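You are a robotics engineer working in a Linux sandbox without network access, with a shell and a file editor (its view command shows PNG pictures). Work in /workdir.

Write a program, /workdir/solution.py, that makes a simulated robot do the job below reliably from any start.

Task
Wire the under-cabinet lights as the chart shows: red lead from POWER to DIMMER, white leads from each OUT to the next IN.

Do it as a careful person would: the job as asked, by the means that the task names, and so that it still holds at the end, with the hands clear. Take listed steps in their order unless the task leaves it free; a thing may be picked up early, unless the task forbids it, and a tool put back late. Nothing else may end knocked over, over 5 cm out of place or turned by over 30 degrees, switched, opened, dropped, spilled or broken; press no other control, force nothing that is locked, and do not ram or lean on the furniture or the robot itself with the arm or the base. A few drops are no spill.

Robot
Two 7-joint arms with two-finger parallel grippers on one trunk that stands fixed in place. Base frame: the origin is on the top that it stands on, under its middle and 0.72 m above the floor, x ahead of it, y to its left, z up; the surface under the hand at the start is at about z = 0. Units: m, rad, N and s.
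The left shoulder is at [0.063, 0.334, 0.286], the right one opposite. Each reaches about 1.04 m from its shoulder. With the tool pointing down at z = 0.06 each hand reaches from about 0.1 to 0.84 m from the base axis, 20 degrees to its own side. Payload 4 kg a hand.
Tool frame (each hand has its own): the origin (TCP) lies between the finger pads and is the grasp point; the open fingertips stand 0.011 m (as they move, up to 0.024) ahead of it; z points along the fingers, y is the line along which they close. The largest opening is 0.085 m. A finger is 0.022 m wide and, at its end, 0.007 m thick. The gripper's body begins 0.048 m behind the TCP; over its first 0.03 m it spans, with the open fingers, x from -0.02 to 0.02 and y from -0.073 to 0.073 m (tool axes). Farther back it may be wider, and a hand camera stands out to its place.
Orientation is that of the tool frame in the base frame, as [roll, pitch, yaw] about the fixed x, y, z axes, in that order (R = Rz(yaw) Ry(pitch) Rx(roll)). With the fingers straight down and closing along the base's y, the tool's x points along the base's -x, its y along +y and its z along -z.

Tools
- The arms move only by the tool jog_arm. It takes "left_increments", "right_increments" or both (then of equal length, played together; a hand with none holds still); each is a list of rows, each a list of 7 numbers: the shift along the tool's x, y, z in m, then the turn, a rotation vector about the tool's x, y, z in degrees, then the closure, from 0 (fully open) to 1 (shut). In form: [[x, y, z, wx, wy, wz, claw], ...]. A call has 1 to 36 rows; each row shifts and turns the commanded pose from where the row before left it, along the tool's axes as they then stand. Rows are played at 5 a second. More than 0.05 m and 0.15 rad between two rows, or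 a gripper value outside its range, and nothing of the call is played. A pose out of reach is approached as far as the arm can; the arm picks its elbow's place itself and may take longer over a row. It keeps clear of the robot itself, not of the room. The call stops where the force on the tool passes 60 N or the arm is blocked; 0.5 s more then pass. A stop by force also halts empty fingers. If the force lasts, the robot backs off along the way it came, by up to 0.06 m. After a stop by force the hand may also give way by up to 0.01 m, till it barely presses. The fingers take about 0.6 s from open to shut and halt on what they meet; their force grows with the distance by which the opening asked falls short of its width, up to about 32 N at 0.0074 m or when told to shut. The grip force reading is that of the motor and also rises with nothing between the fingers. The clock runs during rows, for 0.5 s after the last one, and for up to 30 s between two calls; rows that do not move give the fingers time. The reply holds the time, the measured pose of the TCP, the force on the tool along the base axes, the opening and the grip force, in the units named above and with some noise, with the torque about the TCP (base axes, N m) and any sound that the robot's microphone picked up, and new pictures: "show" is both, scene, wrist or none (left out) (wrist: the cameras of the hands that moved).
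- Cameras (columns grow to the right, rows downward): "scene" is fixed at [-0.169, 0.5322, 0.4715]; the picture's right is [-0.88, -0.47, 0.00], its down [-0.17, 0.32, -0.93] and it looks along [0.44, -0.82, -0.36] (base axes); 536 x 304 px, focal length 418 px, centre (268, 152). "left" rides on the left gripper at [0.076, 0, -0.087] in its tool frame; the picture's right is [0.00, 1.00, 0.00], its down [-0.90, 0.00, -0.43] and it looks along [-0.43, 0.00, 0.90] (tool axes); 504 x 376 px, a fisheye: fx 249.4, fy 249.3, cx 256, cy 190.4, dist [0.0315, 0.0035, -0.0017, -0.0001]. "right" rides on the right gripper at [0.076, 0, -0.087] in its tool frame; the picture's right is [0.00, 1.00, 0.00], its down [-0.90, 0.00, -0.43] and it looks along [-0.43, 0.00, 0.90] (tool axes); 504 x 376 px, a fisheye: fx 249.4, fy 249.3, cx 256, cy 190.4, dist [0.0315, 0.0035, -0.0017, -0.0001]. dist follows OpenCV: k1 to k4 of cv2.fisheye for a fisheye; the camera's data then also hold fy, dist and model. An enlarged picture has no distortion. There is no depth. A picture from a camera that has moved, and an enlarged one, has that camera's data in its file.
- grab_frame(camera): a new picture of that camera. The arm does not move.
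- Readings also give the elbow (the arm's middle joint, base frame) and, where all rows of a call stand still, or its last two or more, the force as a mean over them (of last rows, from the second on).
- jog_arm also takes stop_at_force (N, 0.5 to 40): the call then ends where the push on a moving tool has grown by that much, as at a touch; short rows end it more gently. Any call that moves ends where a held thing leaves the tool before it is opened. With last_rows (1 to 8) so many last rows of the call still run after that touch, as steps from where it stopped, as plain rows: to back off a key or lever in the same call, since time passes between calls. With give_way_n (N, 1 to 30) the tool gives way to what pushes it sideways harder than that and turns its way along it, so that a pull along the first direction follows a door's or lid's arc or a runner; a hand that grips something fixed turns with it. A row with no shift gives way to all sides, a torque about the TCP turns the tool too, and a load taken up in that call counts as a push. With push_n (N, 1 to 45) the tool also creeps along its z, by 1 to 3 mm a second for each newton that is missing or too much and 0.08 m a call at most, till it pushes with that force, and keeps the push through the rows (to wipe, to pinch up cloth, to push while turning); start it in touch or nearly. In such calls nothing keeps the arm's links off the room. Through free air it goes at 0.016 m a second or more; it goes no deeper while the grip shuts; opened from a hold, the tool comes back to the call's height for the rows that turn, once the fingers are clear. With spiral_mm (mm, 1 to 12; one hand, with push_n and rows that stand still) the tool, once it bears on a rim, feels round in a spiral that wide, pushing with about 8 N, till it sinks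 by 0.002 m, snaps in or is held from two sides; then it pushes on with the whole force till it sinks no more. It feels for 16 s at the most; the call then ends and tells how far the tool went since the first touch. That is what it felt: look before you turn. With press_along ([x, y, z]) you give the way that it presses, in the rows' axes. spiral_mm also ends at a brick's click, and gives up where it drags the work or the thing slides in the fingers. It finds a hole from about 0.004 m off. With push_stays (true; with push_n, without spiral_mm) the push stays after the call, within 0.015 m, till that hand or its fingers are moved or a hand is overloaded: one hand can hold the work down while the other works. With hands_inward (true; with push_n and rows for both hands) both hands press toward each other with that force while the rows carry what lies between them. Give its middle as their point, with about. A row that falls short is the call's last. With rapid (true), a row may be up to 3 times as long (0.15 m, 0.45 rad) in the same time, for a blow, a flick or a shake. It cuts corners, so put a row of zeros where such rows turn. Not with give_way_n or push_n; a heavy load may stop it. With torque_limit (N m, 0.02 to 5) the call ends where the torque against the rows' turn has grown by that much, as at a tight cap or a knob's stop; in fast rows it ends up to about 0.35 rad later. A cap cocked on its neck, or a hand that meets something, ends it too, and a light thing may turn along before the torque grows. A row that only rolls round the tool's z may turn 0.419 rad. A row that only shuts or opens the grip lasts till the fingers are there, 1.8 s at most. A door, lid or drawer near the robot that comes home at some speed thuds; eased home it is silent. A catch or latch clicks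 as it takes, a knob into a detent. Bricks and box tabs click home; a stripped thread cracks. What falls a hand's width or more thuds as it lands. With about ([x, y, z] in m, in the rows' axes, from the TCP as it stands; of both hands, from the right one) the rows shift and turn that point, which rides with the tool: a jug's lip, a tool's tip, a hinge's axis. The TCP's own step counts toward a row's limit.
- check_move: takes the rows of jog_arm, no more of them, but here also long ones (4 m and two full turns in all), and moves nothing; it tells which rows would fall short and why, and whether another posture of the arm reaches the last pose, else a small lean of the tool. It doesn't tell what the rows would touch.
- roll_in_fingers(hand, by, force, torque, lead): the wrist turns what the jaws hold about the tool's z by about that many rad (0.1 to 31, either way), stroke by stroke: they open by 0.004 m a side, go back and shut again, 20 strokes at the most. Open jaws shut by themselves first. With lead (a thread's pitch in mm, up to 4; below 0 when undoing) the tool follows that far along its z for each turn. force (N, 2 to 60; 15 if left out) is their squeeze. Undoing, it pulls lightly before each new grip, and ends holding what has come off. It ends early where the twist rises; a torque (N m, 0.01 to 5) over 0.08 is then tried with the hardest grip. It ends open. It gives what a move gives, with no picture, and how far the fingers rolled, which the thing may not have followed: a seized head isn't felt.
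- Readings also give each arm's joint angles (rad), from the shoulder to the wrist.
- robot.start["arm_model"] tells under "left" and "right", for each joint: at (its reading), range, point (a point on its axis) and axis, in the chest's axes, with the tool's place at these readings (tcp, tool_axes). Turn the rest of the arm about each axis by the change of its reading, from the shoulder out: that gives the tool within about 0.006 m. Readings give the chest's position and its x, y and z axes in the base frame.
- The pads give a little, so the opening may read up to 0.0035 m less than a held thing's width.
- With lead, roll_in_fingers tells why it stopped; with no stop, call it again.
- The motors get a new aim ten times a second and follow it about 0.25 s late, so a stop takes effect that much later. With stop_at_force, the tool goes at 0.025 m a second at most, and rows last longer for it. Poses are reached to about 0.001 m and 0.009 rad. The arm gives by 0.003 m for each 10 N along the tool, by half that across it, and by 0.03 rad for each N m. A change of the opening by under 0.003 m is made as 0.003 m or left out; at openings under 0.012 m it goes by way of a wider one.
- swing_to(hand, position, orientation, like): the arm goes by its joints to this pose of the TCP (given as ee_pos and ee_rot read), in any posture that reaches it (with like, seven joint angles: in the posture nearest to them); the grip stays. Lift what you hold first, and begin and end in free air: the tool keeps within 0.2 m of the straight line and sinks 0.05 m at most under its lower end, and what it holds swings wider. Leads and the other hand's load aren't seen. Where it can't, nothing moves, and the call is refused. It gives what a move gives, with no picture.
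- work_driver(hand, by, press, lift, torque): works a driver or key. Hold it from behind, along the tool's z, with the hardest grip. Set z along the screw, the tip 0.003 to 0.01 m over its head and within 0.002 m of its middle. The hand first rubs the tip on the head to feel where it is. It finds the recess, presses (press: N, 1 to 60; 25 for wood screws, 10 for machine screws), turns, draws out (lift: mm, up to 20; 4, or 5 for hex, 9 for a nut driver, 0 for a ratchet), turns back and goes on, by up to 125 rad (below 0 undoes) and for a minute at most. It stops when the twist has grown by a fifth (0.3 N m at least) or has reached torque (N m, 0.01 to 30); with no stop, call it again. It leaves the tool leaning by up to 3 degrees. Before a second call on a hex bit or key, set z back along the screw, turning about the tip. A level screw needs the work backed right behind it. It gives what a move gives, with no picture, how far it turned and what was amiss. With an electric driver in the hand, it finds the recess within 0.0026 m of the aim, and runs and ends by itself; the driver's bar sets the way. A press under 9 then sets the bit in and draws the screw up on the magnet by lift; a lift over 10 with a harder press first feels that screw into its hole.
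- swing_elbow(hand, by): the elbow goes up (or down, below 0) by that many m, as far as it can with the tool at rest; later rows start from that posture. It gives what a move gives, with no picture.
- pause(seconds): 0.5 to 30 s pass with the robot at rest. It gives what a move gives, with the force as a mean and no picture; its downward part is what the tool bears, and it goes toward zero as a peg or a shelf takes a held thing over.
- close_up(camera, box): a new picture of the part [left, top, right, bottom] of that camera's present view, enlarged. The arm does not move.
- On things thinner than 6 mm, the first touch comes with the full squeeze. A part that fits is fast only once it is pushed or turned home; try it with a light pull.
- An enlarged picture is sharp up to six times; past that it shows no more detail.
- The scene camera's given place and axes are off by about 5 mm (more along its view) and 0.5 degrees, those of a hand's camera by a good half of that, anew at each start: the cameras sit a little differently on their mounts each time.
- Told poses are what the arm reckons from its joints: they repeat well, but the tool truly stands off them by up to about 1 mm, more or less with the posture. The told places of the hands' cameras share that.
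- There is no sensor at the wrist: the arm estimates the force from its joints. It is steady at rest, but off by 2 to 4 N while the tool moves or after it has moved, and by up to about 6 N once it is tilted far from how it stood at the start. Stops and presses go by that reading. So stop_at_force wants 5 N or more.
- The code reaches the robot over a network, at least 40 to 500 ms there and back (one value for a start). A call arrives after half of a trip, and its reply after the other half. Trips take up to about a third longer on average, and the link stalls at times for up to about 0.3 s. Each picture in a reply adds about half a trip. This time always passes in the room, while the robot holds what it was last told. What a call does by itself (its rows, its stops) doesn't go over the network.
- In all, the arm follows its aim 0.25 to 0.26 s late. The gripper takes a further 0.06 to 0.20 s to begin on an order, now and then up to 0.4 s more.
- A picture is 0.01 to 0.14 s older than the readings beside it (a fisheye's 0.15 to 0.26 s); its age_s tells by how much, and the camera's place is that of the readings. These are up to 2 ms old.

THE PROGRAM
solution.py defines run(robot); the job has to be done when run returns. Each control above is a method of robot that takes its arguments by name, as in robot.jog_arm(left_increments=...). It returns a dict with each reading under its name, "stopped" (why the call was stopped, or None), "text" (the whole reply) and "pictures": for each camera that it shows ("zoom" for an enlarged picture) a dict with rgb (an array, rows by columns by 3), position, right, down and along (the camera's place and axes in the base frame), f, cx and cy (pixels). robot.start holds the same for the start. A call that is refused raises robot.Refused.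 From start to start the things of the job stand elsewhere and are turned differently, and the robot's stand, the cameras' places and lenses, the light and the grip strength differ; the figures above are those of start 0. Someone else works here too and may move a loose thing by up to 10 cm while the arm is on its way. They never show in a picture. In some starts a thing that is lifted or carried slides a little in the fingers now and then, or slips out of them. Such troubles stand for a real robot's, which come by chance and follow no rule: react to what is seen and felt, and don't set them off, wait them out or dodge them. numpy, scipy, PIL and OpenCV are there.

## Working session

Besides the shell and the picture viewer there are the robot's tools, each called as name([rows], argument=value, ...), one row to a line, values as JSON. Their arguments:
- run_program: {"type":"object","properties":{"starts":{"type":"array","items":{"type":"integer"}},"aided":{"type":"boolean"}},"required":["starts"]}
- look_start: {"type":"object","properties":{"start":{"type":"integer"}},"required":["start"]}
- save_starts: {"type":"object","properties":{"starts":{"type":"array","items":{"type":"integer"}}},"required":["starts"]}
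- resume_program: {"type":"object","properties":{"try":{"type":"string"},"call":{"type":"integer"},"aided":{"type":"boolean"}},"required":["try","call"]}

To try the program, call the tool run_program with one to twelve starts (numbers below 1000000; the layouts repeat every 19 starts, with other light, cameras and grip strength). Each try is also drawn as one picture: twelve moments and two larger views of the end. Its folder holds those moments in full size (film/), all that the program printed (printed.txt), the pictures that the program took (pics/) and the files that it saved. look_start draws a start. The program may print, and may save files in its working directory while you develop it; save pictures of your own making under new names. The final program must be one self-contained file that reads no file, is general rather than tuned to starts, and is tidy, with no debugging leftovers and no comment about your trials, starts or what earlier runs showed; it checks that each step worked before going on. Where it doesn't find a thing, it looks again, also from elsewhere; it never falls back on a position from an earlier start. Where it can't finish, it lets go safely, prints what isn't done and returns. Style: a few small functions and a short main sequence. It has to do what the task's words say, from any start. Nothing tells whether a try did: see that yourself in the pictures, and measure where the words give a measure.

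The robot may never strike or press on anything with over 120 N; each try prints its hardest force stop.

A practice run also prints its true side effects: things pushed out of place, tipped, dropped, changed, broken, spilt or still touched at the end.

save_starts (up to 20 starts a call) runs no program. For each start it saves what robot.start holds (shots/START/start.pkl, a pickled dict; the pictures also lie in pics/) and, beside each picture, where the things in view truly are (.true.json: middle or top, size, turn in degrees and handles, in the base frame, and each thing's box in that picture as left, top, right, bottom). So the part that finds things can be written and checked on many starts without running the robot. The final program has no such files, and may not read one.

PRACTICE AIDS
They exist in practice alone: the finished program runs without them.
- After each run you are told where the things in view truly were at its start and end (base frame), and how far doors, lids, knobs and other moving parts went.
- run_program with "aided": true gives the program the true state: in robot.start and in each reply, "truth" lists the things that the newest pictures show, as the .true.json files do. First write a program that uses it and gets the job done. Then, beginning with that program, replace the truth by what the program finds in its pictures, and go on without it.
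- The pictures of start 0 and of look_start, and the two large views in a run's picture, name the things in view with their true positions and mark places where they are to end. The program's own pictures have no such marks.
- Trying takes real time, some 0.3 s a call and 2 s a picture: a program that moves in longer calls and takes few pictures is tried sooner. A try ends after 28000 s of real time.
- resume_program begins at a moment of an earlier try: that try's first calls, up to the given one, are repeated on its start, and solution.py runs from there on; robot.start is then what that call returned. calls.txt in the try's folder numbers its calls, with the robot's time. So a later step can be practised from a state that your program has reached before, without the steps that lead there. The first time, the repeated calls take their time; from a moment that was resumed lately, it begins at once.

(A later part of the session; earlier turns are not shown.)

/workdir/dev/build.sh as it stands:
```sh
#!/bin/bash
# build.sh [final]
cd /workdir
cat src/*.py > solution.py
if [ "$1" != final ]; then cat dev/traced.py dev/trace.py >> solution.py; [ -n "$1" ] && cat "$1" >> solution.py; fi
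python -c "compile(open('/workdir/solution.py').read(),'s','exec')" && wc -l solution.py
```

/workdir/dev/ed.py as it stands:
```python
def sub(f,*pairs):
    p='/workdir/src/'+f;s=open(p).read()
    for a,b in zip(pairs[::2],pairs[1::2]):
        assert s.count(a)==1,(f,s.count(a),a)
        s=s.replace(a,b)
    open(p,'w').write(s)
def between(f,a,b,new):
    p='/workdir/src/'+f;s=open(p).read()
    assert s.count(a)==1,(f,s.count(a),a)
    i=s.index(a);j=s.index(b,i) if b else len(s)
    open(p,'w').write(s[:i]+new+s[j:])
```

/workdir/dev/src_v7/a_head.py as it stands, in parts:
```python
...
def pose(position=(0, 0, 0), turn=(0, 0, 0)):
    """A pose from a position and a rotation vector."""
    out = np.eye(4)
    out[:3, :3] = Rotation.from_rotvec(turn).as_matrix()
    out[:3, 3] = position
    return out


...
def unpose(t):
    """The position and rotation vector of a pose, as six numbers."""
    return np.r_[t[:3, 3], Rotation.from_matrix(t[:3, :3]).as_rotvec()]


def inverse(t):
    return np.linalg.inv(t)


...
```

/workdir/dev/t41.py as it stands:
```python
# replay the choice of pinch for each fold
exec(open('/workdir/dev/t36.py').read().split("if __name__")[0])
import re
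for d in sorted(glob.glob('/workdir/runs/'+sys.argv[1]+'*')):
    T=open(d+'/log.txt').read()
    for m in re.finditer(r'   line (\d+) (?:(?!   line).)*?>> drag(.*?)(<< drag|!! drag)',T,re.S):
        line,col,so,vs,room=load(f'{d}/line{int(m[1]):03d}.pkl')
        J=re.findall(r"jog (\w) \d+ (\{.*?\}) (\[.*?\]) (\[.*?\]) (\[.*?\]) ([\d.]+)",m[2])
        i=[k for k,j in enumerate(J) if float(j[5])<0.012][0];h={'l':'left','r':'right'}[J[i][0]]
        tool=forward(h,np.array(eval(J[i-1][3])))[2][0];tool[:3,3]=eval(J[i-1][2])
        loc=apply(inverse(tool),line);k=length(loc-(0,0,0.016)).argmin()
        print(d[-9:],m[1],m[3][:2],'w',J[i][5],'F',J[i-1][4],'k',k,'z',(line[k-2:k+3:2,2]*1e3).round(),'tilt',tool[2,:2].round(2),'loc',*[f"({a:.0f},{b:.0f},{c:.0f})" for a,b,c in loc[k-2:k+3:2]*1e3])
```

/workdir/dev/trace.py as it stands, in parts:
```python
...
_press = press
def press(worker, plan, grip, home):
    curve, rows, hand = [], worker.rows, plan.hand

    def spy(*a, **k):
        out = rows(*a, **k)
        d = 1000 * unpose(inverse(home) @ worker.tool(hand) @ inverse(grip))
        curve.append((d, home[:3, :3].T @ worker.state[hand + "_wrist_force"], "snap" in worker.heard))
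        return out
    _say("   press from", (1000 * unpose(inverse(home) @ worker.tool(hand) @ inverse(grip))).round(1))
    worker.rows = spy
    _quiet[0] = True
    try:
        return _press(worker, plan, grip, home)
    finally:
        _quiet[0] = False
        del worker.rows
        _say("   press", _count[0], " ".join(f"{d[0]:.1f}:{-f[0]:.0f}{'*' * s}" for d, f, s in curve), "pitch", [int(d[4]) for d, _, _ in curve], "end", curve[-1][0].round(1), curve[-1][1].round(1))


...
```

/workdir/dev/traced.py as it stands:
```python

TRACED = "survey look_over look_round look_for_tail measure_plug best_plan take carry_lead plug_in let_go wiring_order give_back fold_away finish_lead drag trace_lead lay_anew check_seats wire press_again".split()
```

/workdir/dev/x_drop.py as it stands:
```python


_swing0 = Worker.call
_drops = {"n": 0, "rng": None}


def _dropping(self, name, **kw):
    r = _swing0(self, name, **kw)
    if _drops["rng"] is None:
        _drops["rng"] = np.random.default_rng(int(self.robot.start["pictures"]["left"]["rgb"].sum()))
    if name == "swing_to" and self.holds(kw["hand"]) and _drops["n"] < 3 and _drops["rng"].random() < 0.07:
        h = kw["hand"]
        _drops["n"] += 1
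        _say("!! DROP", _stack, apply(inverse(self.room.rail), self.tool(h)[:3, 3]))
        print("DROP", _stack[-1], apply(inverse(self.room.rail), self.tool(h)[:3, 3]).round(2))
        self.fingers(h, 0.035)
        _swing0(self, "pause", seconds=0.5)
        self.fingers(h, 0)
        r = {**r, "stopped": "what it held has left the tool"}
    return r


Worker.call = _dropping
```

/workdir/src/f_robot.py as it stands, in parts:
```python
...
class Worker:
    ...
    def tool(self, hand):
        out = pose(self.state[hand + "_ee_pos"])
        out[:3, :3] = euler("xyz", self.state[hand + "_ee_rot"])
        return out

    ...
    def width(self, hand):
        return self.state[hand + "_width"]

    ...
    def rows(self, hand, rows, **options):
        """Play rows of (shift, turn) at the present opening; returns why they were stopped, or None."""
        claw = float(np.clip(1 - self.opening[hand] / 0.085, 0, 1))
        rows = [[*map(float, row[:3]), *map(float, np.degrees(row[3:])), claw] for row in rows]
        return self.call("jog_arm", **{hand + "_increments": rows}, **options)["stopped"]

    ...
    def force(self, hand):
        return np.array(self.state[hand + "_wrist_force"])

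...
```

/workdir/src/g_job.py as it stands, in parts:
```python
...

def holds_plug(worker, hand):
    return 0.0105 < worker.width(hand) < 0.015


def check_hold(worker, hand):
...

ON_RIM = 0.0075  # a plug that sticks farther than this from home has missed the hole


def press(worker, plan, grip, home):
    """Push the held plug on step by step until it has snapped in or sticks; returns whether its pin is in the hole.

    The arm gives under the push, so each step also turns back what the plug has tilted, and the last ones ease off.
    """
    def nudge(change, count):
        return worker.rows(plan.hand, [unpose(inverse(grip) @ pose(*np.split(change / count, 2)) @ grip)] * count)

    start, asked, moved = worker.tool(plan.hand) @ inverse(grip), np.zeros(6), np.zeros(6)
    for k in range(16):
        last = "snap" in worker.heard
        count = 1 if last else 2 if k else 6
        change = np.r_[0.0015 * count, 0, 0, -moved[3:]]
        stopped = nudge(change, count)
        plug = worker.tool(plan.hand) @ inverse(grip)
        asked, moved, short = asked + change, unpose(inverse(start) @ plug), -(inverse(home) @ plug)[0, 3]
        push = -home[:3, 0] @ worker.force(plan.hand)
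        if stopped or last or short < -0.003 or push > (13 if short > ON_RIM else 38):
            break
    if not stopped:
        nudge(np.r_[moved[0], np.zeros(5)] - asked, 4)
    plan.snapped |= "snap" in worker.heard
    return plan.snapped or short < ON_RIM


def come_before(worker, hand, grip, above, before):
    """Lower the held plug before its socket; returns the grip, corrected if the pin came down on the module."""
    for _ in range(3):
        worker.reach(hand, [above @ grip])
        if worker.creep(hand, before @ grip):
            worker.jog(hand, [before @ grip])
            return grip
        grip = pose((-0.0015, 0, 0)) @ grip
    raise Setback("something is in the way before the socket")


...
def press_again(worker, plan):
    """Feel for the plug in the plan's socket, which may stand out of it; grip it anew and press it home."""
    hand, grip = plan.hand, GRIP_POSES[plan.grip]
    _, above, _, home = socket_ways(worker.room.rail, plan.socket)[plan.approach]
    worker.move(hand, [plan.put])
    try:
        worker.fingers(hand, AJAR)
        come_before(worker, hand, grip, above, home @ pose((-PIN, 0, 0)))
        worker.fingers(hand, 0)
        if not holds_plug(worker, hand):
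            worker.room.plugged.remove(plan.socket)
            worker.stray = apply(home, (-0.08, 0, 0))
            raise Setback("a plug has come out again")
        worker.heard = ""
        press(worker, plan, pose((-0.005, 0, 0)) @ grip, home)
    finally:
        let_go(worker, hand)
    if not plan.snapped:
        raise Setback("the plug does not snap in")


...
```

```bash
cd /workdir && sed -i 's/close_up\.\*(?:\\n   fit/close_up.*\\n.*(?:\\n   fit/' dev/t51.py && cp src/c_view.py /tmp/c_new.py && cp dev/src_v7/c_view.py src/c_view.py && time OMP_NUM_THREADS=1 python dev/t51.py save 040 044 045 046; cp /tmp/c_new.py src/c_view.py; OMP_NUM_THREADS=1 python dev/t51.py cmp 040 044 045 046
```

```text
302
302
('045_start204', 123) [-178.4 -202.     6.4 -126.     7.4] [-178.4 -202.     6.5 -126.2    8.2]
('045_start204', 331) [ 170.8 -275.1    6.8  -80.2   -4.9] [ 170.8 -275.1    6.9  -80.2   -5.9]
('045_start205', 323) [ 187.2 -128.8    6.4  115.8   -0. ] [ 186.9 -128.2    8.3  116.3    5.1]
('045_start205', 429) [ 352.1 -271.4    8.9 -131.1   -8.5] [ 352.5 -269.8    6.5 -129.9   -0.2]
('045_start207', 460) [ 424.7 -169.5    8.3    4.5    7.1] [ 424.8 -169.5    8.6    4.5    7.4]
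('046_start223', 331) [  60.  -240.5    8.5  -42.3    8.4] [  60.1 -240.5    8.6  -42.2    9.2]
('046_start224', 429) [  42.2 -141.3    7.4  -52.9   28. ] [  42.2 -141.7    8.6  -60.4   -1.7]
('046_start224', 437) [  42.8 -142.2    9.8  -60.9   -2.3] [  42.  -141.1    8.3  -60.3   -0.4]
('046_start224', 445) [  42.2 -141.3    7.5  -53.7   26. ] [  42.3 -141.8    8.8  -60.2   -0.8]
('046_start224', 478) [  43.4 -142.2    9.5  -59.3   10.9] [  43.2 -141.4    8.5  -59.7   -0.5]
('046_start224', 547) [ 227.2 -212.5    8.    -2.9    2.4] [ 227.2 -212.3    7.6   -2.4    1.4]
('046_start224', 582) [ 225.4 -212.2    8.1   -2.    -0.2] [ 225.6 -212.1    8.3   -2.2   -0.6]
('046_start224', 650) [  39.6 -118.9    8.9  -60.1   13.9] [  39.5 -118.3    7.5  -60.7    1.5]
('046_start224', 682) [  39.6 -118.2    7.4  -55.9   17.5] [  39.6 -118.7    8.7  -60.1   -1.2]
real	0m22.623s
user	0m37.847s
sys	0m0.447s
```

```bash
cd /workdir && python dev/t41.py 044 | head -20; python - <<'EOF'
exec(open('/workdir/dev/ed.py').read())
sub('g_job.py',
'''def holds_plug(worker, hand):
    return 0.0105 < worker.width(hand) < 0.015
''','''def holds_plug(worker, hand):
    """Whether the fingers are as far apart as a plug is wide, across its faces or across its edges."""
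    return 0.0105 < worker.width(hand) < 0.015 or 0.0174 < worker.width(hand) < 0.019
''')
between('g_job.py','ON_RIM = 0.0075','def come_before','''def press(worker, plan, grip, home, wary=True):
    """Push the held plug on step by step until it snaps in; a wary push returns False if it stands fast on the rim.

    The arm gives under the push, so each step also turns back what the plug has tilted, and the last ones ease off.
    """
    def nudge(change, count):
        return worker.rows(plan.hand, [unpose(inverse(grip) @ pose(*np.split(change / count, 2)) @ grip)] * count)

    start, asked, moved, firm = worker.tool(plan.hand) @ inverse(grip), np.zeros(6), np.zeros(6), []
    for k in range(16):
        last = "snap" in worker.heard
        count = 1 if last else 2 if k else 6
        change = np.r_[0.0015 * count, 0, 0, -moved[3:]]
        stopped = nudge(change, count)
        plug = worker.tool(plan.hand) @ inverse(grip)
        asked, moved = asked + change, unpose(inverse(start) @ plug)
        push = -home[:3, 0] @ worker.force(plan.hand)
        if push > 5:
            firm.append((moved[0], push))
        gone, grown = np.ptp(firm or [(0, 0)], axis=0)
        on_rim = wary and gone < 0.0004 and grown > 7
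        if stopped or last or on_rim or push > 38 or (inverse(home) @ plug)[0, 3] > 0.003:
            break
    if not stopped:
        nudge(np.r_[moved[0], np.zeros(5)] - asked, 4)
    plan.snapped |= "snap" in worker.heard
    return plan.snapped or not on_rim


''')
sub('g_job.py','''        press(worker, plan, pose((-0.005, 0, 0)) @ grip, home)''','''        press(worker, plan, pose((-0.005, 0, 0)) @ grip, home, wary=False)''')
s=open('dev/trace.py').read()
s=s.replace("def press(worker, plan, grip, home):","def press(worker, plan, grip, home, **kw):").replace("_press(worker, plan, grip, home)","_press(worker, plan, grip, home, **kw)")
open('dev/trace.py','w').write(s)
EOF
python - <<'EOF'
# replay the new rim rule on all recorded first presses
import glob,re,numpy as np
n=0
for f in sorted(glob.glob('/workdir/runs/03[4-9]*/log.txt')+glob.glob('/workdir/runs/04*/log.txt')):
    for l in open(f):
        if l.startswith('   press ') and 'pitch' in l:
            pts=[(float(a),int(b),s) for a,b,s in re.findall(r'(-?[\d.]+):(-?\d+)(\*?)',l[:l.index('pitch')])][:-1];firm=[];n+=1
            for a,b,s in pts:
                if b>5: firm.append((a,b))
                g,r=np.ptp(firm or [(0,0)],axis=0)
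                if g<0.55 and r>6 and not s: print(f[14:-8],l[9:l.index('pitch')][:110]);break
print(n)
EOF
grep -A6 "^   press 324\|^   press 362" runs/045_start200/log.txt | cut -c1-330; grep -A5 "^   press 112" runs/045_start206/log.txt | cut -c1-330
```

```text
_start190 146 << w 0.0017 F [-0.9, 0.1, 0.6] k 32 z [ 3.  9. 16.] tilt [-0.35  0.  ] loc (12,1,22) (1,-0,20) (-11,-0,16)
_start190 270 << w 0.0023 F [-1.1, -1.3, -0.5] k 14 z [38. 47. 57.] tilt [-0.34 -0.34] loc (11,10,18) (4,2,13) (-6,1,6)
_start190 514 << w 0.002 F [-0.5, 0.3, 0.2] k 20 z [100. 103. 100.] tilt [-0.    0.35] loc (-10,-1,13) (1,-0,10) (12,-1,13)
_start191 128 << w 0.0024 F [-0.4, 1.0, 0.9] k 25 z [ 5. 10. 13.] tilt [-0.35  0.  ] loc (-9,-3,26) (-0,-1,19) (10,-1,12)
_start191 338 << w 0.0024 F [0.1, 0.6, 1.1] k 15 z [26. 37. 47.] tilt [-0.31 -0.56] loc (10,12,18) (5,2,13) (-4,-1,6)
_start193 139 << w 0.0015 F [-2.2, -3.7, 2.9] k 28 z [48. 44. 39.] tilt [-0.34 -0.33] loc (-10,-5,10) (1,0,9) (12,-2,11)
_start201 139 << w 0.002 F [1.6, 1.3, 2.3] k 15 z [25. 31. 38.] tilt [-0.35  0.  ] loc (11,-1,13) (-0,-0,11) (-11,2,7)
_start201 295 << w 0.0027 F [1.9, 0.7, 0.1] k 31 z [ 7. 11. 16.] tilt [0.56 0.  ] loc (-10,-7,17) (-0,-0,19) (10,5,20)
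_start201 425 << w 0.0016 F [0.8, -2.0, 1.1] k 20 z [5. 7. 4.] tilt [-0.34 -0.  ] loc (11,5,19) (0,-0,21) (-9,-4,27)
_start203 142 << w 0.0023 F [0.8, 0.7, 0.3] k 6 z [18. 11.  5.] tilt [-0.34  0.01] loc (6,-3,8) (0,0,18) (-7,4,27)
_start203 168 << w 0.0023 F [0.4, -0.9, 0.9] k 19 z [16. 21. 23.] tilt [0.34 0.34] loc (-11,3,16) (0,0,13) (12,-3,14)
_start203 389 << w 0.0023 F [2.0, -0.4, 0.7] k 18 z [38. 39. 40.] tilt [-0.33 -0.33] loc (11,4,6) (0,0,10) (-11,4,11)
_start208 141 << w 0.0024 F [2.1, 1.1, 0.0] k 8 z [23. 18. 13.] tilt [-0.33 -0.34] loc (9,-4,8) (1,1,15) (-8,6,23)
_start208 169 << w 0.0024 F [0.4, 0.4, 0.1] k 15 z [28. 20. 13.] tilt [-0.34  0.  ] loc (3,-1,5) (-3,2,16) (-10,3,25)
_start208 380 << w 0.0027 F [-1.5, 2.0, 0.8] k 20 z [ 5.  6. 10.] tilt [-0.34  0.01] loc (11,0,20) (-1,-1,22) (-12,2,23)
038_start78 42 -4.6:12 -4.6:16 -4.4:21 -3.9:23 -3.7:26 -2.9:31 -1.8:34 -0.0:35 1.8:39 1.7:-1 
039_start132 206 -9.6:8 -9.5:12 -9.3:17 -6.8:-4 
045_start200 362 -9.9:9 -9.9:13 -9.9:16 -9.9:1 
045_start204 148 -7.0:3 -7.0:9 -7.0:12 -6.9:18 -7.0:22 -6.9:25 -6.9:29 -6.8:30 -6.4:32 3.0:27* 3.0:0* 
046_start211 368 -5.5:2 -5.5:5 -5.6:10 -5.7:17 -5.5:21 -5.4:26 -3.5:28 -1.4:30 0.3:33 0.9:38 1.0:43 0.7:1 
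344
   press 324 -9.7:10 -9.7:15 -9.5:1 pitch [9, 8, 0] end [-9.5  0.2 -0.3 -0.   0.  -0.1] [-1.3  0.8  0.1]
325 t571 jog l 3 {'push_n': 9, 'spiral_mm': 5} [0.3944, 0.0997, 0.0491] [0.6, 0.62, -0.02, 1.97, 0.05, 0.55, 0.82] [1.8, 1.3, 0.4] 0.0132 the left tool went since the first touch: [-0.0011, -0.0045, 0.0048] | stopped in row 3 (left hand): it sank and bears again, or is held from two sides; the commanded pose is now the measured 
326 t572 jog l 1 {} [0.3949, 0.1001, 0.0488] [0.57, 0.62, -0.04, 1.98, 0.04, 0.55, 0.85] [2.5, 0.8, 0.2] 0.0132 
   press from [-5.4 -0.6  4.2 -1.   3.  -1.1]
   press 331 -4.6:13 -3.7:17 0.2:16* 0.2:20* 0.1:3* pitch [16, 6, 5, 4, 4] end [ 0.1 -0.6  4.4  2.2  4.   1.9] [-2.9  2.9  1.3]
<< plug_in None cpu 0.1
>> let_go left
--
   press 362 -9.9:9 -9.9:13 -9.9:16 -9.9:1 pitch [5, 4, 1, -6] end [-9.9  0.1  0.5 -2.6 -6.8 -0.1] [-1.3 -0.6  0.1]
363 t637 jog r 3 {'push_n': 9, 'spiral_mm': 5} [0.4764, 0.1065, 0.0428] [0.83, 0.94, 0.05, 1.24, -0.06, 0.95, -2.25] [0.9, 1.3, 0.7] 0.0127 the right tool went since the first touch: [0.001, -0.0039, -0.0029] | stopped in row 3 (right hand): it sank and bears again, or is held from two sides; the commanded pose is now the measur
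364 t638 jog r 1 {} [0.4765, 0.1068, 0.0425] [0.83, 0.96, 0.05, 1.21, -0.06, 0.98, -2.25] [-0.7, 1.6, 0.3] 0.0127 
   press from [-6.2  0.3 -2.9 -1.7  3.2  4. ]
   press 370 -6.0:14 -5.1:16 -4.4:20 -0.6:18* -0.5:22* -0.5:4* pitch [17, 8, 13, 5, 3, 3] end [-0.5  0.5 -2.7  6.5  3.2 -0. ] [-3.8  1.9  1.1]
<< plug_in None cpu 0.1
>> let_go right
   press 112 -10.4:5 -9.3:7 -8.6:9 -8.0:11 -7.5:14 -6.1:-3 pitch [10, 6, 7, 4, 7, 4] end [-6.1  0.3 -0.6  2.7  4.9  2.1] [ 3.1  4.5 -1.3]
113 t232 jog l 3 {'push_n': 9, 'spiral_mm': 5} [0.803, 0.1352, 0.0464] [0.2, 1.18, 0.02, 0.74, -0.21, 0.97, 1.46] [3.1, -0.5, -1.3] 0.0127 the left tool went since the first touch: [0.0001, -0.0023, 0.0014] | heard: snap | stopped in row 3 (left hand): it sank and bears again, or is held from two sides; the commanded pose is now
114 t233 jog l 1 {} [0.803, 0.1364, 0.045] [0.16, 1.16, -0.02, 0.81, -0.24, 0.88, 1.53] [1.5, -2.2, -0.8] 0.0127 
   press from [-4.6  0.3 -0.7 -3.1  4.2  1.8]
   press 116 -4.6:-1* -4.5:-2* pitch [0, -2] end [-4.5  0.3 -0.8  2.2 -2.5  5.2] [ 2.2  0.8 -1.6]
<< plug_in None cpu 0.1
```

```bash
cd /workdir && dev/build.sh dev/x_drop.py
```

```text
1805 solution.py
```

run_program(starts=[224,211,209,213,216,227])

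```text
start 224: the program ran to its end; ended at 754 s after 459 calls; force stops 0; side effects: none; picture: runs/047_start224/film.png
truly, at the start (base frame, m): red lead middle [0.67, -0.021, 0.003]; red plug middle [0.543, 0.016, 0.007], turned 43.0 degrees; red plug middle [0.796, -0.059, 0.007], turned 58.0 degrees; white lead middle [0.248, 0.071, 0.003]; white plug middle [0.125, 0.119, 0.007], turned 47.0 degrees; white plug middle [0.371, 0.023, 0.007], turned 30.0 degrees; white lead middle [0.348, 0.092, 0.003]; white plug middle [0.22, 0.122, 0.007], turned 55.0 degrees; white plug middle [0.477, 0.063, 0.007], turned 38.0 degrees; white lead middle [0.702, 0.061, 0.003]; white plug middle [0.571, 0.079, 0.007], turned 60.0 degrees; white plug middle [0.832, 0.043, 0.007], turned 44.0 degrees; wiring chart middle [0.533, 0.25, 0.133], turned -18.0 degrees
truly, at the end (base frame, m): red lead middle [0.254, -0.161, 0.012]; red plug middle [0.216, -0.083, 0.025], turned -18.0 degrees; red plug middle [0.301, -0.1, 0.025], turned -12.0 degrees; white lead middle [0.384, -0.19, 0.014]; white plug middle [0.354, -0.11, 0.025], turned -11.0 degrees; white plug middle [0.433, -0.127, 0.026], turned 84.0 degrees; white lead middle [0.652, -0.242, 0.013]; white plug middle [0.618, -0.163, 0.025], turned 26.0 degrees; white plug middle [0.698, -0.179, 0.025], turned 102.0 degrees; white lead middle [0.522, -0.215, 0.013]; white plug middle [0.566, -0.152, 0.025], turned -27.0 degrees; white plug middle [0.486, -0.137, 0.025], turned 154.0 degrees
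DROP wire [-0.03 -0.12  0.08]
setback: the left arm did not get through: what it held has left the tool
DROP wire [ 0.16 -0.    0.1 ]
setback: the right arm did not get through: what it held has left the tool
DROP carry_lead [ 0.02 -0.06  0.37]
setback: the right arm did not get through: what it held has left the tool
END t 754.0 calls 459 plugged 8

start 211: the program ran to its end; ended at 1723 s after 763 calls; force stops 0; side effects: none; picture: runs/047_start211/film.png
truly, at the start (base frame, m): red lead middle [0.3, -0.405, 0.003]; red plug middle [0.299, -0.273, 0.007], turned -30.0 degrees; red plug middle [0.302, -0.536, 0.007], turned -14.0 degrees; white lead middle [0.264, -0.07, 0.003]; white plug middle [0.264, 0.062, 0.007], turned -22.0 degrees; white plug middle [0.264, -0.202, 0.007], turned -39.0 degrees; white lead middle [0.325, -0.038, 0.003]; white plug middle [0.33, 0.094, 0.007], turned -24.0 degrees; white plug middle [0.32, -0.17, 0.007], turned -41.0 degrees; white lead middle [0.347, -0.442, 0.003]; white plug middle [0.351, -0.31, 0.007], turned -23.0 degrees; white plug middle [0.344, -0.573, 0.007], turned -40.0 degrees; wiring chart middle [0.508, -0.227, 0.133], turned -83.0 degrees
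truly, at the end (base frame, m): red lead middle [0.092, -0.053, 0.048]; red plug middle [0.118, 0.0, 0.025], turned -86.0 degrees; white lead middle [0.065, -0.197, 0.014]; white plug middle [0.136, -0.22, 0.025], turned 93.0 degrees; white lead middle [0.138, -0.335, 0.048]; white plug middle [0.147, -0.355, 0.026], turned 96.0 degrees; white plug middle [0.141, -0.274, 0.025], turned 95.0 degrees; white lead middle [0.085, -0.461, 0.012]; white plug middle [0.152, -0.409, 0.025], turned 95.0 degrees; white plug middle [0.158, -0.49, 0.025], turned -86.0 degrees
DROP carry_lead [0.2  0.14 0.37]
setback: the left arm did not get through: what it held has left the tool
DROP carry_lead [-0.03  0.    0.11]
setback: the left arm did not get through: what it held has left the tool
setback: no plug is to be seen that a hand can take to its socket
DROP carry_lead [-0.05 -0.26  0.27]
setback: the right arm did not get through: what it held has left the tool
END t 1723.2 calls 763 plugged 8

start 209: the program ran to its end; ended at 1361 s after 668 calls; force stops 0; side effects: none; picture: runs/047_start209/film.png
truly, at the start (base frame, m): red lead middle [0.319, -0.402, 0.003]; red plug middle [0.299, -0.272, 0.007], turned -22.0 degrees; red plug middle [0.339, -0.532, 0.007], turned -6.0 degrees; white lead middle [0.238, 0.029, 0.003]; white plug middle [0.212, 0.158, 0.007], turned -10.0 degrees; white plug middle [0.264, -0.101, 0.007], turned -27.0 degrees; white lead middle [0.336, -0.031, 0.003]; white plug middle [0.343, 0.1, 0.007], turned -25.0 degrees; white plug middle [0.329, -0.163, 0.007], turned -42.0 degrees; white lead middle [0.372, -0.357, 0.003]; white plug middle [0.343, -0.228, 0.007], turned -9.0 degrees; white plug middle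 [0.401, -0.485, 0.007], turned -26.0 degrees; wiring chart middle [0.509, -0.156, 0.133], turned -95.0 degrees
truly, at the end (base frame, m): red lead middle [0.086, -0.009, 0.054]; red plug middle [0.109, -0.042, 0.025], turned -68.0 degrees; red plug middle [0.099, 0.043, 0.025], turned 84.0 degrees; white lead middle [0.093, -0.26, 0.044]; white plug middle [0.144, -0.31, 0.025], turned 97.0 degrees; white plug middle [0.133, -0.229, 0.025], turned 98.0 degrees; white lead middle [0.087, -0.419, 0.011]; white plug middle [0.151, -0.363, 0.024], turned 93.0 degrees; white plug middle [0.162, -0.444, 0.025], turned -87.0 degrees; white lead middle [0.054, -0.156, 0.013]; white plug middle [0.117, -0.096, 0.025], turned -82.0 degrees; white plug middle [0.127, -0.176, 0.025], turned -69.0 degrees
DROP carry_lead [0.02 0.13 0.37]
setback: the left arm did not get through: what it held has left the tool
DROP wire [ 0.1  -0.03  0.2 ]
setback: the left arm did not get through: what it held has left the tool
setback: no plug is to be seen that a hand can take to its socket
setback: no plug is to be seen that a hand can take to its socket
setback: no plug is to be seen that a hand can take to its socket
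DROP wire [0.38 0.   0.11]
setback: the right arm did not get through: what it held has left the tool
END t 1360.9 calls 668 plugged 8

start 213: the program ran to its end; ended at 904 s after 494 calls; force stops 0; side effects: none; picture: runs/047_start213/film.png
truly, at the start (base frame, m): red lead middle [0.422, -0.135, 0.003]; red plug middle [0.341, -0.031, 0.007], turned 7.0 degrees; red plug middle [0.503, -0.238, 0.007], turned 23.0 degrees; white lead middle [0.223, 0.147, 0.003]; white plug middle [0.144, 0.251, 0.007], turned 16.0 degrees; white plug middle [0.304, 0.042, 0.007], turned -1.0 degrees; white lead middle [0.282, 0.146, 0.003]; white plug middle [0.209, 0.255, 0.007], turned 12.0 degrees; white plug middle [0.356, 0.037, 0.007], turned -5.0 degrees; white lead middle [0.495, -0.09, 0.003]; white plug middle [0.415, 0.014, 0.007], turned 16.0 degrees; white plug middle [0.576, -0.194, 0.007], turned -1.0 degrees; wiring chart middle [0.493, 0.14, 0.133], turned -49.0 degrees
truly, at the end (base frame, m): red lead middle [0.07, 0.054, 0.057]; red plug middle [0.06, 0.096, 0.025], turned 156.0 degrees; red plug middle [0.113, 0.028, 0.025], turned -28.0 degrees; white lead middle [0.124, -0.098, 0.013]; white plug middle [0.196, -0.078, 0.025], turned -25.0 degrees; white plug middle [0.146, -0.014, 0.025], turned -137.0 degrees; white lead middle [0.208, -0.203, 0.017]; white plug middle [0.28, -0.184, 0.025], turned 176.0 degrees; white plug middle [0.23, -0.12, 0.025], turned 126.0 degrees; white lead middle [0.287, -0.308, 0.013]; white plug middle [0.313, -0.226, 0.025], turned -72.0 degrees; white plug middle [0.363, -0.29, 0.025], turned 51.0 degrees
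END t 903.7 calls 494 plugged 8

start 216: the program ran to its end; ended at 1001 s after 579 calls; force stops 0; side effects: none; picture: runs/047_start216/film.png
truly, at the start (base frame, m): red lead middle [0.524, -0.227, 0.003]; red plug middle [0.429, -0.137, 0.007], turned 16.0 degrees; red plug middle [0.62, -0.318, 0.007], turned 32.0 degrees; white lead middle [0.192, 0.123, 0.003]; white plug middle [0.098, 0.216, 0.007], turned 24.0 degrees; white plug middle [0.286, 0.031, 0.007], turned 7.0 degrees; white lead middle [0.27, 0.099, 0.003]; white plug middle [0.187, 0.201, 0.007], turned 17.0 degrees; white plug middle [0.354, -0.003, 0.007], turned 0.0 degrees; white lead middle [0.539, -0.166, 0.003]; white plug middle [0.453, -0.067, 0.007], turned 19.0 degrees; white plug middle [0.626, -0.265, 0.007], turned 2.0 degrees; wiring chart middle [0.503, 0.135, 0.133], turned -36.0 degrees
truly, at the end (base frame, m): red lead middle [0.099, -0.037, 0.053]; red plug middle [0.098, 0.028, 0.025], turned 131.0 degrees; red plug middle [0.154, -0.037, 0.025], turned 74.0 degrees; white lead middle [0.344, -0.363, 0.013]; white plug middle [0.367, -0.282, 0.025], turned 131.0 degrees; white plug middle [0.42, -0.343, 0.025], turned 139.0 degrees; white lead middle [0.172, -0.162, 0.017]; white plug middle [0.243, -0.139, 0.025], turned -171.0 degrees; white plug middle [0.19, -0.078, 0.025], turned 132.0 degrees; white lead middle [0.257, -0.263, 0.013]; white plug middle [0.278, -0.18, 0.025], turned -49.0 degrees; white plug middle [0.332, -0.241, 0.025], turned 124.0 degrees
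DROP wire [-0.11  0.    0.11]
setback: the right arm did not get through: what it held has left the tool
setback: no plug is to be seen that a hand can take to its socket
DROP carry_lead [-0.03  0.13  0.37]
setback: the left arm did not get through: what it held has left the tool
DROP carry_lead [0.34 0.05 0.36]
setback: the right arm did not get through: what it held has left the tool
END t 1000.8 calls 579 plugged 8

start 227: the program ran to its end; ended at 1866 s after 799 calls; force stops 0; side effects: undercab white3 lead is still touched; picture: runs/047_start227/film.png
truly, at the start (base frame, m): red lead middle [0.319, -0.393, 0.003]; red plug middle [0.293, -0.264, 0.007], turned -19.0 degrees; red plug middle [0.346, -0.522, 0.007], turned -3.0 degrees; white lead middle [0.296, -0.062, 0.003]; white plug middle [0.293, 0.07, 0.007], turned -20.0 degrees; white plug middle [0.3, -0.193, 0.007], turned -37.0 degrees; white lead middle [0.368, 0.003, 0.003]; white plug middle [0.404, 0.129, 0.007], turned -37.0 degrees; white plug middle [0.333, -0.125, 0.007], turned -54.0 degrees; white lead middle [0.364, -0.337, 0.003]; white plug middle [0.339, -0.208, 0.007], turned -11.0 degrees; white plug middle [0.389, -0.467, 0.007], turned -28.0 degrees; wiring chart middle [0.501, -0.217, 0.133], turned -84.0 degrees
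truly, at the end (base frame, m): red lead middle [0.098, 0.021, 0.057]; red plug middle [0.134, -0.028, 0.025], turned -84.0 degrees; red plug middle [0.124, 0.058, 0.026], turned 18.0 degrees; white lead middle [0.093, -0.403, 0.019]; white plug middle [0.154, -0.422, 0.007], turned 123.0 degrees; white plug middle [0.17, -0.35, 0.025], turned -83.0 degrees; white lead middle [0.156, -0.255, 0.045]; white plug middle [0.156, -0.216, 0.025], turned -83.0 degrees; white plug middle [0.165, -0.296, 0.025], turned 96.0 degrees; white lead middle [0.127, -0.419, 0.014]; white plug middle [0.18, -0.431, 0.025], turned -81.0 degrees; white plug middle [0.126, -0.312, 0.007], turned -152.0 degrees
DROP carry_lead [0.46 0.14 0.37]
setback: the right arm did not get through: what it held has left the tool
DROP carry_lead [ 0.49 -0.08  0.37]
setback: the right arm did not get through: what it held has left the tool
DROP carry_lead [0.31 0.   0.1 ]
setback: the right arm did not get through: what it held has left the tool
setback: no plug is to be seen that a hand can take to its socket
setback: no plug is to be seen that a hand can take to its socket
setback: the plug is no longer where it was seen
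setback: no plug is to be seen that a hand can take to its socket
setback: no plug is to be seen that a hand can take to its socket
setback: the plug is no longer where it was seen
setback: the right arm did not get through: stopped (right hand): the held thing left the tool; the commanded pose is now the measured one
setback: no plug is to be seen that a hand can take to its socket
setback: no plug is to be seen that a hand can take to its socket
setback: no plug is to be seen that a hand can take to its socket
setback: no plug is to be seen that a hand can take to its socket
setback: no plug is to be seen that a hand can take to its socket
setback: no plug is to be seen that a hand can take to its socket
setback: no plug is to be seen that a hand can take to its socket
setback: no plug is to be seen that a hand can take to its socket
setback: no plug is to be seen that a hand can take to its socket
setback: no plug is to be seen that a hand can take to its socket
setback: no plug is to be seen that a hand can take to its socket
setback: no plug is to be seen that a hand can take to its socket
setback: no plug is to be seen that a hand can take to its socket
setback: no plug is to be seen that a hand can take to its socket
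setback: no plug is to be seen that a hand can take to its socket
not done: the white lead from DIMMER OUT to 1 IN
END t 1865.6 calls 799 plugged 6
```

```bash
cd /workdir; grep -n "^!!\|^<< look\|^<< best\|^>> wire\|^<< wire\|blocked\|^<< plug_in\|^<< measure\|^>> lay\|^>> give\|   line" runs/047_start227/log.txt | grep -v "best_plan no plug\|look_over \[\]" | cut -c1-330 | sed -n 14,64p
```

```text
167:<< best_plan [2.8 right POWER OUT side1 lean5 roll0 gap0.004 plug(u0.0260 v-0.2604 z0.0066 h-60 p-0)] cpu 0.4
188:<< measure_plug (u0.0257 v-0.2627 z0.0066 h-59 p-0) cpu 0.2
204:<< plug_in None cpu 0.0
245:   line 169 ('POWER OUT', 'DIMMER IN') gap -2.5 at 19 misfit 0.17 [[-112, -55, 22], [-89, -67, 10], [-64, -81, 1], [-43, -103, 2], [-16, -112, 2], [-6, -87, 7], [-20, -63, 17], [-27, -37, 25]]
294:   line 196 ('POWER OUT', 'DIMMER IN') gap -8.8 at 23 misfit 0.2 [[-126, -41, 36], [-136, -62, 26], [-123, -79, 10], [-96, -90, 4], [-69, -101, 2], [-42, -90, 4], [-31, -65, 15], [-27, -37, 25]]
344:   line 224 ('POWER OUT', 'DIMMER IN') gap 22.2 at 24 misfit 0.08 [[-121, -33, 37], [-124, -21, 62], [-106, -19, 84], [-84, -38, 80], [-62, -59, 77], [-43, -68, 57], [-31, -63, 30], [-27, -37, 25]]
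347:<< wire True cpu 46.9
348:>> wire white
353:<< look_over [[0.98 (u0.0930 v0.1730 z0.0066 h-23 p-0)] [0.98 (u0.1590 v0.1320 z0.0066 h-8 p-0)] [0.97 (u0.1740 v0.1710 z0.0066 h180 p-0)] [0.97 (u-0.1570 v0.2740 z0.0066 h158 p-0)] [0.97 (u0.4390 v0.1900 z0.0066 h0 p-0)] [0.94 (u-0.1080 v0.1560 z0.0066 h172 p-0)]] cpu 1.9
355:<< best_plan [3.4 right 2 OUT side1 lean28 roll15 gap0.004 plug(u0.1740 v0.1710 z0.0066 h180 p-0)] cpu 0.9
376:<< measure_plug (u0.1759 v0.1712 z0.0066 h-176 p-0) cpu 0.2
388:!! DROP ['wire', 'carry_lead'] [ 0.4913 -0.0795  0.37  ]
391:!! carry_lead the right arm did not get through: what it held has left the tool
392:>> give_back [3.4 right 2 OUT side1 lean28 roll15 gap0.004 plug(u0.1759 v0.1712 z0.0066 h-176 p-0)]
408:<< look_round [[0.64 (u0.3948 v-0.0197 z0.0066 h-150 p-0)] [0.77 (u0.4428 v-0.2527 z0.0066 h-60 p-0)] [0.76 (u0.4048 v-0.0157 z0.0066 h30 p-0)] [0.68 (u0.4438 v-0.2527 z0.0066 h-60 p-0)] [0.63 (u0.4038 v-0.0177 z0.0066 h30 p-0)]] cpu 1.5
410:<< best_plan [4.6 right 2 OUT side1 lean20 roll28 gap0.004 plug(u0.4428 v-0.2527 z0.0066 h-60 p-0)] cpu 0.4
432:<< measure_plug (u0.4424 v-0.2488 z0.0066 h-59 p-0) cpu 0.2
446:!! DROP ['wire', 'carry_lead'] [0.3064 0.0007 0.1035]
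449:!! carry_lead the right arm did not get through: what it held has left the tool
450:>> give_back [4.6 right 2 OUT side1 lean20 roll28 gap0.004 plug(u0.4424 v-0.2488 z0.0066 h-59 p-0)]
471:<< look_round [[0.79 (u0.1569 v0.1323 z0.0066 h-8 p-0)] [0.89 (u0.2289 v-0.0297 z0.0066 h158 p-0)] [0.69 (u0.0939 v0.1723 z0.0066 h-23 p-0)] [0.46 (u0.4589 v-0.1427 z0.0066 h-60 p-0)] [0.72 (u0.4619 v-0.1477 z0.0066 h-60 p-0)] [0.67 (u0.1559 v0.1323 z0.0066 h-8 p-0)] [0.54 (u0.0919 v0.1733 z0.0066 h-23 p-0)] [0.70 (u0.2309 v
473:<< best_plan [5.0 right 2 OUT side1 lean0 roll40 gap0.004 plug(u0.1569 v0.1323 z0.0066 h-8 p-0)] cpu 1.0
493:<< measure_plug (u0.1573 v0.1323 z0.0066 h-5 p-0) cpu 0.2
517:<< plug_in None cpu 0.0
526:<< look_for_tail [[0.89 (u0.4600 v-0.1444 z0.0066 h-60 p-0)] [0.88 (u0.4370 v-0.1874 z0.0066 h-8 p-0)] [0.24 (u0.2250 v-0.0264 z0.0066 h158 p-0)]] cpu 0.5
540:   line 359 ['2 OUT'] gap 29.7 at 3 misfit 0.09 [[296, -52, 16], [320, -63, 2], [347, -75, 6], [372, -87, 16], [399, -99, 15], [428, -104, 11], [448, -123, 5], [463, -149, 9]]
543:<< best_plan [1.8 right 3 IN side1 lean20 roll15 gap0.004 plug(u0.4600 v-0.1444 z0.0066 h-60 p-0)] cpu 0.0
565:<< measure_plug (u0.4586 v-0.1437 z0.0066 h-63 p-0) cpu 0.2
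580:<< plug_in None cpu 0.0
621:   line 406 ('2 OUT', '3 IN') gap 11.2 at 12 misfit 0.1 [[302, -51, 35], [297, -60, 23], [307, -79, 6], [333, -93, 1], [360, -103, 4], [384, -93, 12], [385, -66, 20], [378, -37, 25]]
624:<< wire True cpu 14.2
625:>> wire white
630:<< look_over [[0.98 (u0.0940 v0.1720 z0.0066 h-23 p-0)] [0.98 (u-0.1560 v0.2740 z0.0066 h158 p-0)]] cpu 2.0
632:<< best_plan [2.8 right 1 OUT side1 lean0 roll-28 gap0.004 plug(u-0.1560 v0.2740 z0.0066 h158 p-0)] cpu 0.8
653:<< measure_plug (u-0.1512 v0.2739 z0.0066 h158 p-0) cpu 0.2
675:<< plug_in None cpu 0.0
684:<< look_for_tail [[0.87 (u0.1850 v-0.2764 z0.0066 h-90 p-0)] [0.26 (u0.2180 v-0.0384 z0.0066 h128 p-0)]] cpu 0.7
699:   line 463 ['1 OUT'] gap 37.0 at 13 misfit 0.08 [[163, -55, 22], [177, -80, 14], [183, -108, 8], [176, -137, 5], [171, -166, 2], [172, -196, 2], [182, -224, 3], [185, -253, 7]]
702:<< best_plan [2.3 left 2 IN side1 lean5 roll-15 gap0.004 plug(u0.1850 v-0.2764 z0.0066 h-90 p-0)] cpu 0.6
728:<< measure_plug (u0.1843 v-0.2732 z0.0066 h-88 p-0) cpu 0.3
746:<< plug_in None cpu 0.1
788:   line 523 ('1 OUT', '2 IN') gap 2.9 at 27 misfit 0.07 [[162, -55, 22], [161, -81, 8], [167, -109, 1], [186, -130, 7], [210, -118, 16], [224, -93, 17], [234, -65, 21], [243, -37, 25]]
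838:   line 551 ('1 OUT', '2 IN') gap 31.2 at 36 misfit 0.18 [[168, -41, 39], [175, -16, 52], [185, 11, 53], [208, 20, 48], [220, 2, 61], [217, -27, 55], [227, -48, 37], [243, -37, 25]]
841:<< wire True cpu 26.5
842:>> wire white
863:<< look_over [[0.83 (u0.2260 v-0.0490 z0.0066 h-53 p-0)]] cpu 2.3
865:<< best_plan [3.9 left DIMMER OUT side-1 lean-15 roll0 gap0.004 plug(u0.2260 v-0.0490 z0.0066 h-53 p-0)] cpu 0.1
871:!! measure_plug the plug is no longer where it was seen
878:<< look_over [[0.76 (u0.2160 v-0.0410 z0.0066 h135 p-0)]] cpu 2.6
895:<< look_over [[0.71 (u0.2250 v-0.0430 z0.0066 h-38 p-0)]] cpu 2.3
897:<< best_plan [5.6 left DIMMER OUT side-1 lean-15 roll0 gap0.004 plug(u0.2250 v-0.0430 z0.0066 h-38 p-0)] cpu 0.1
```

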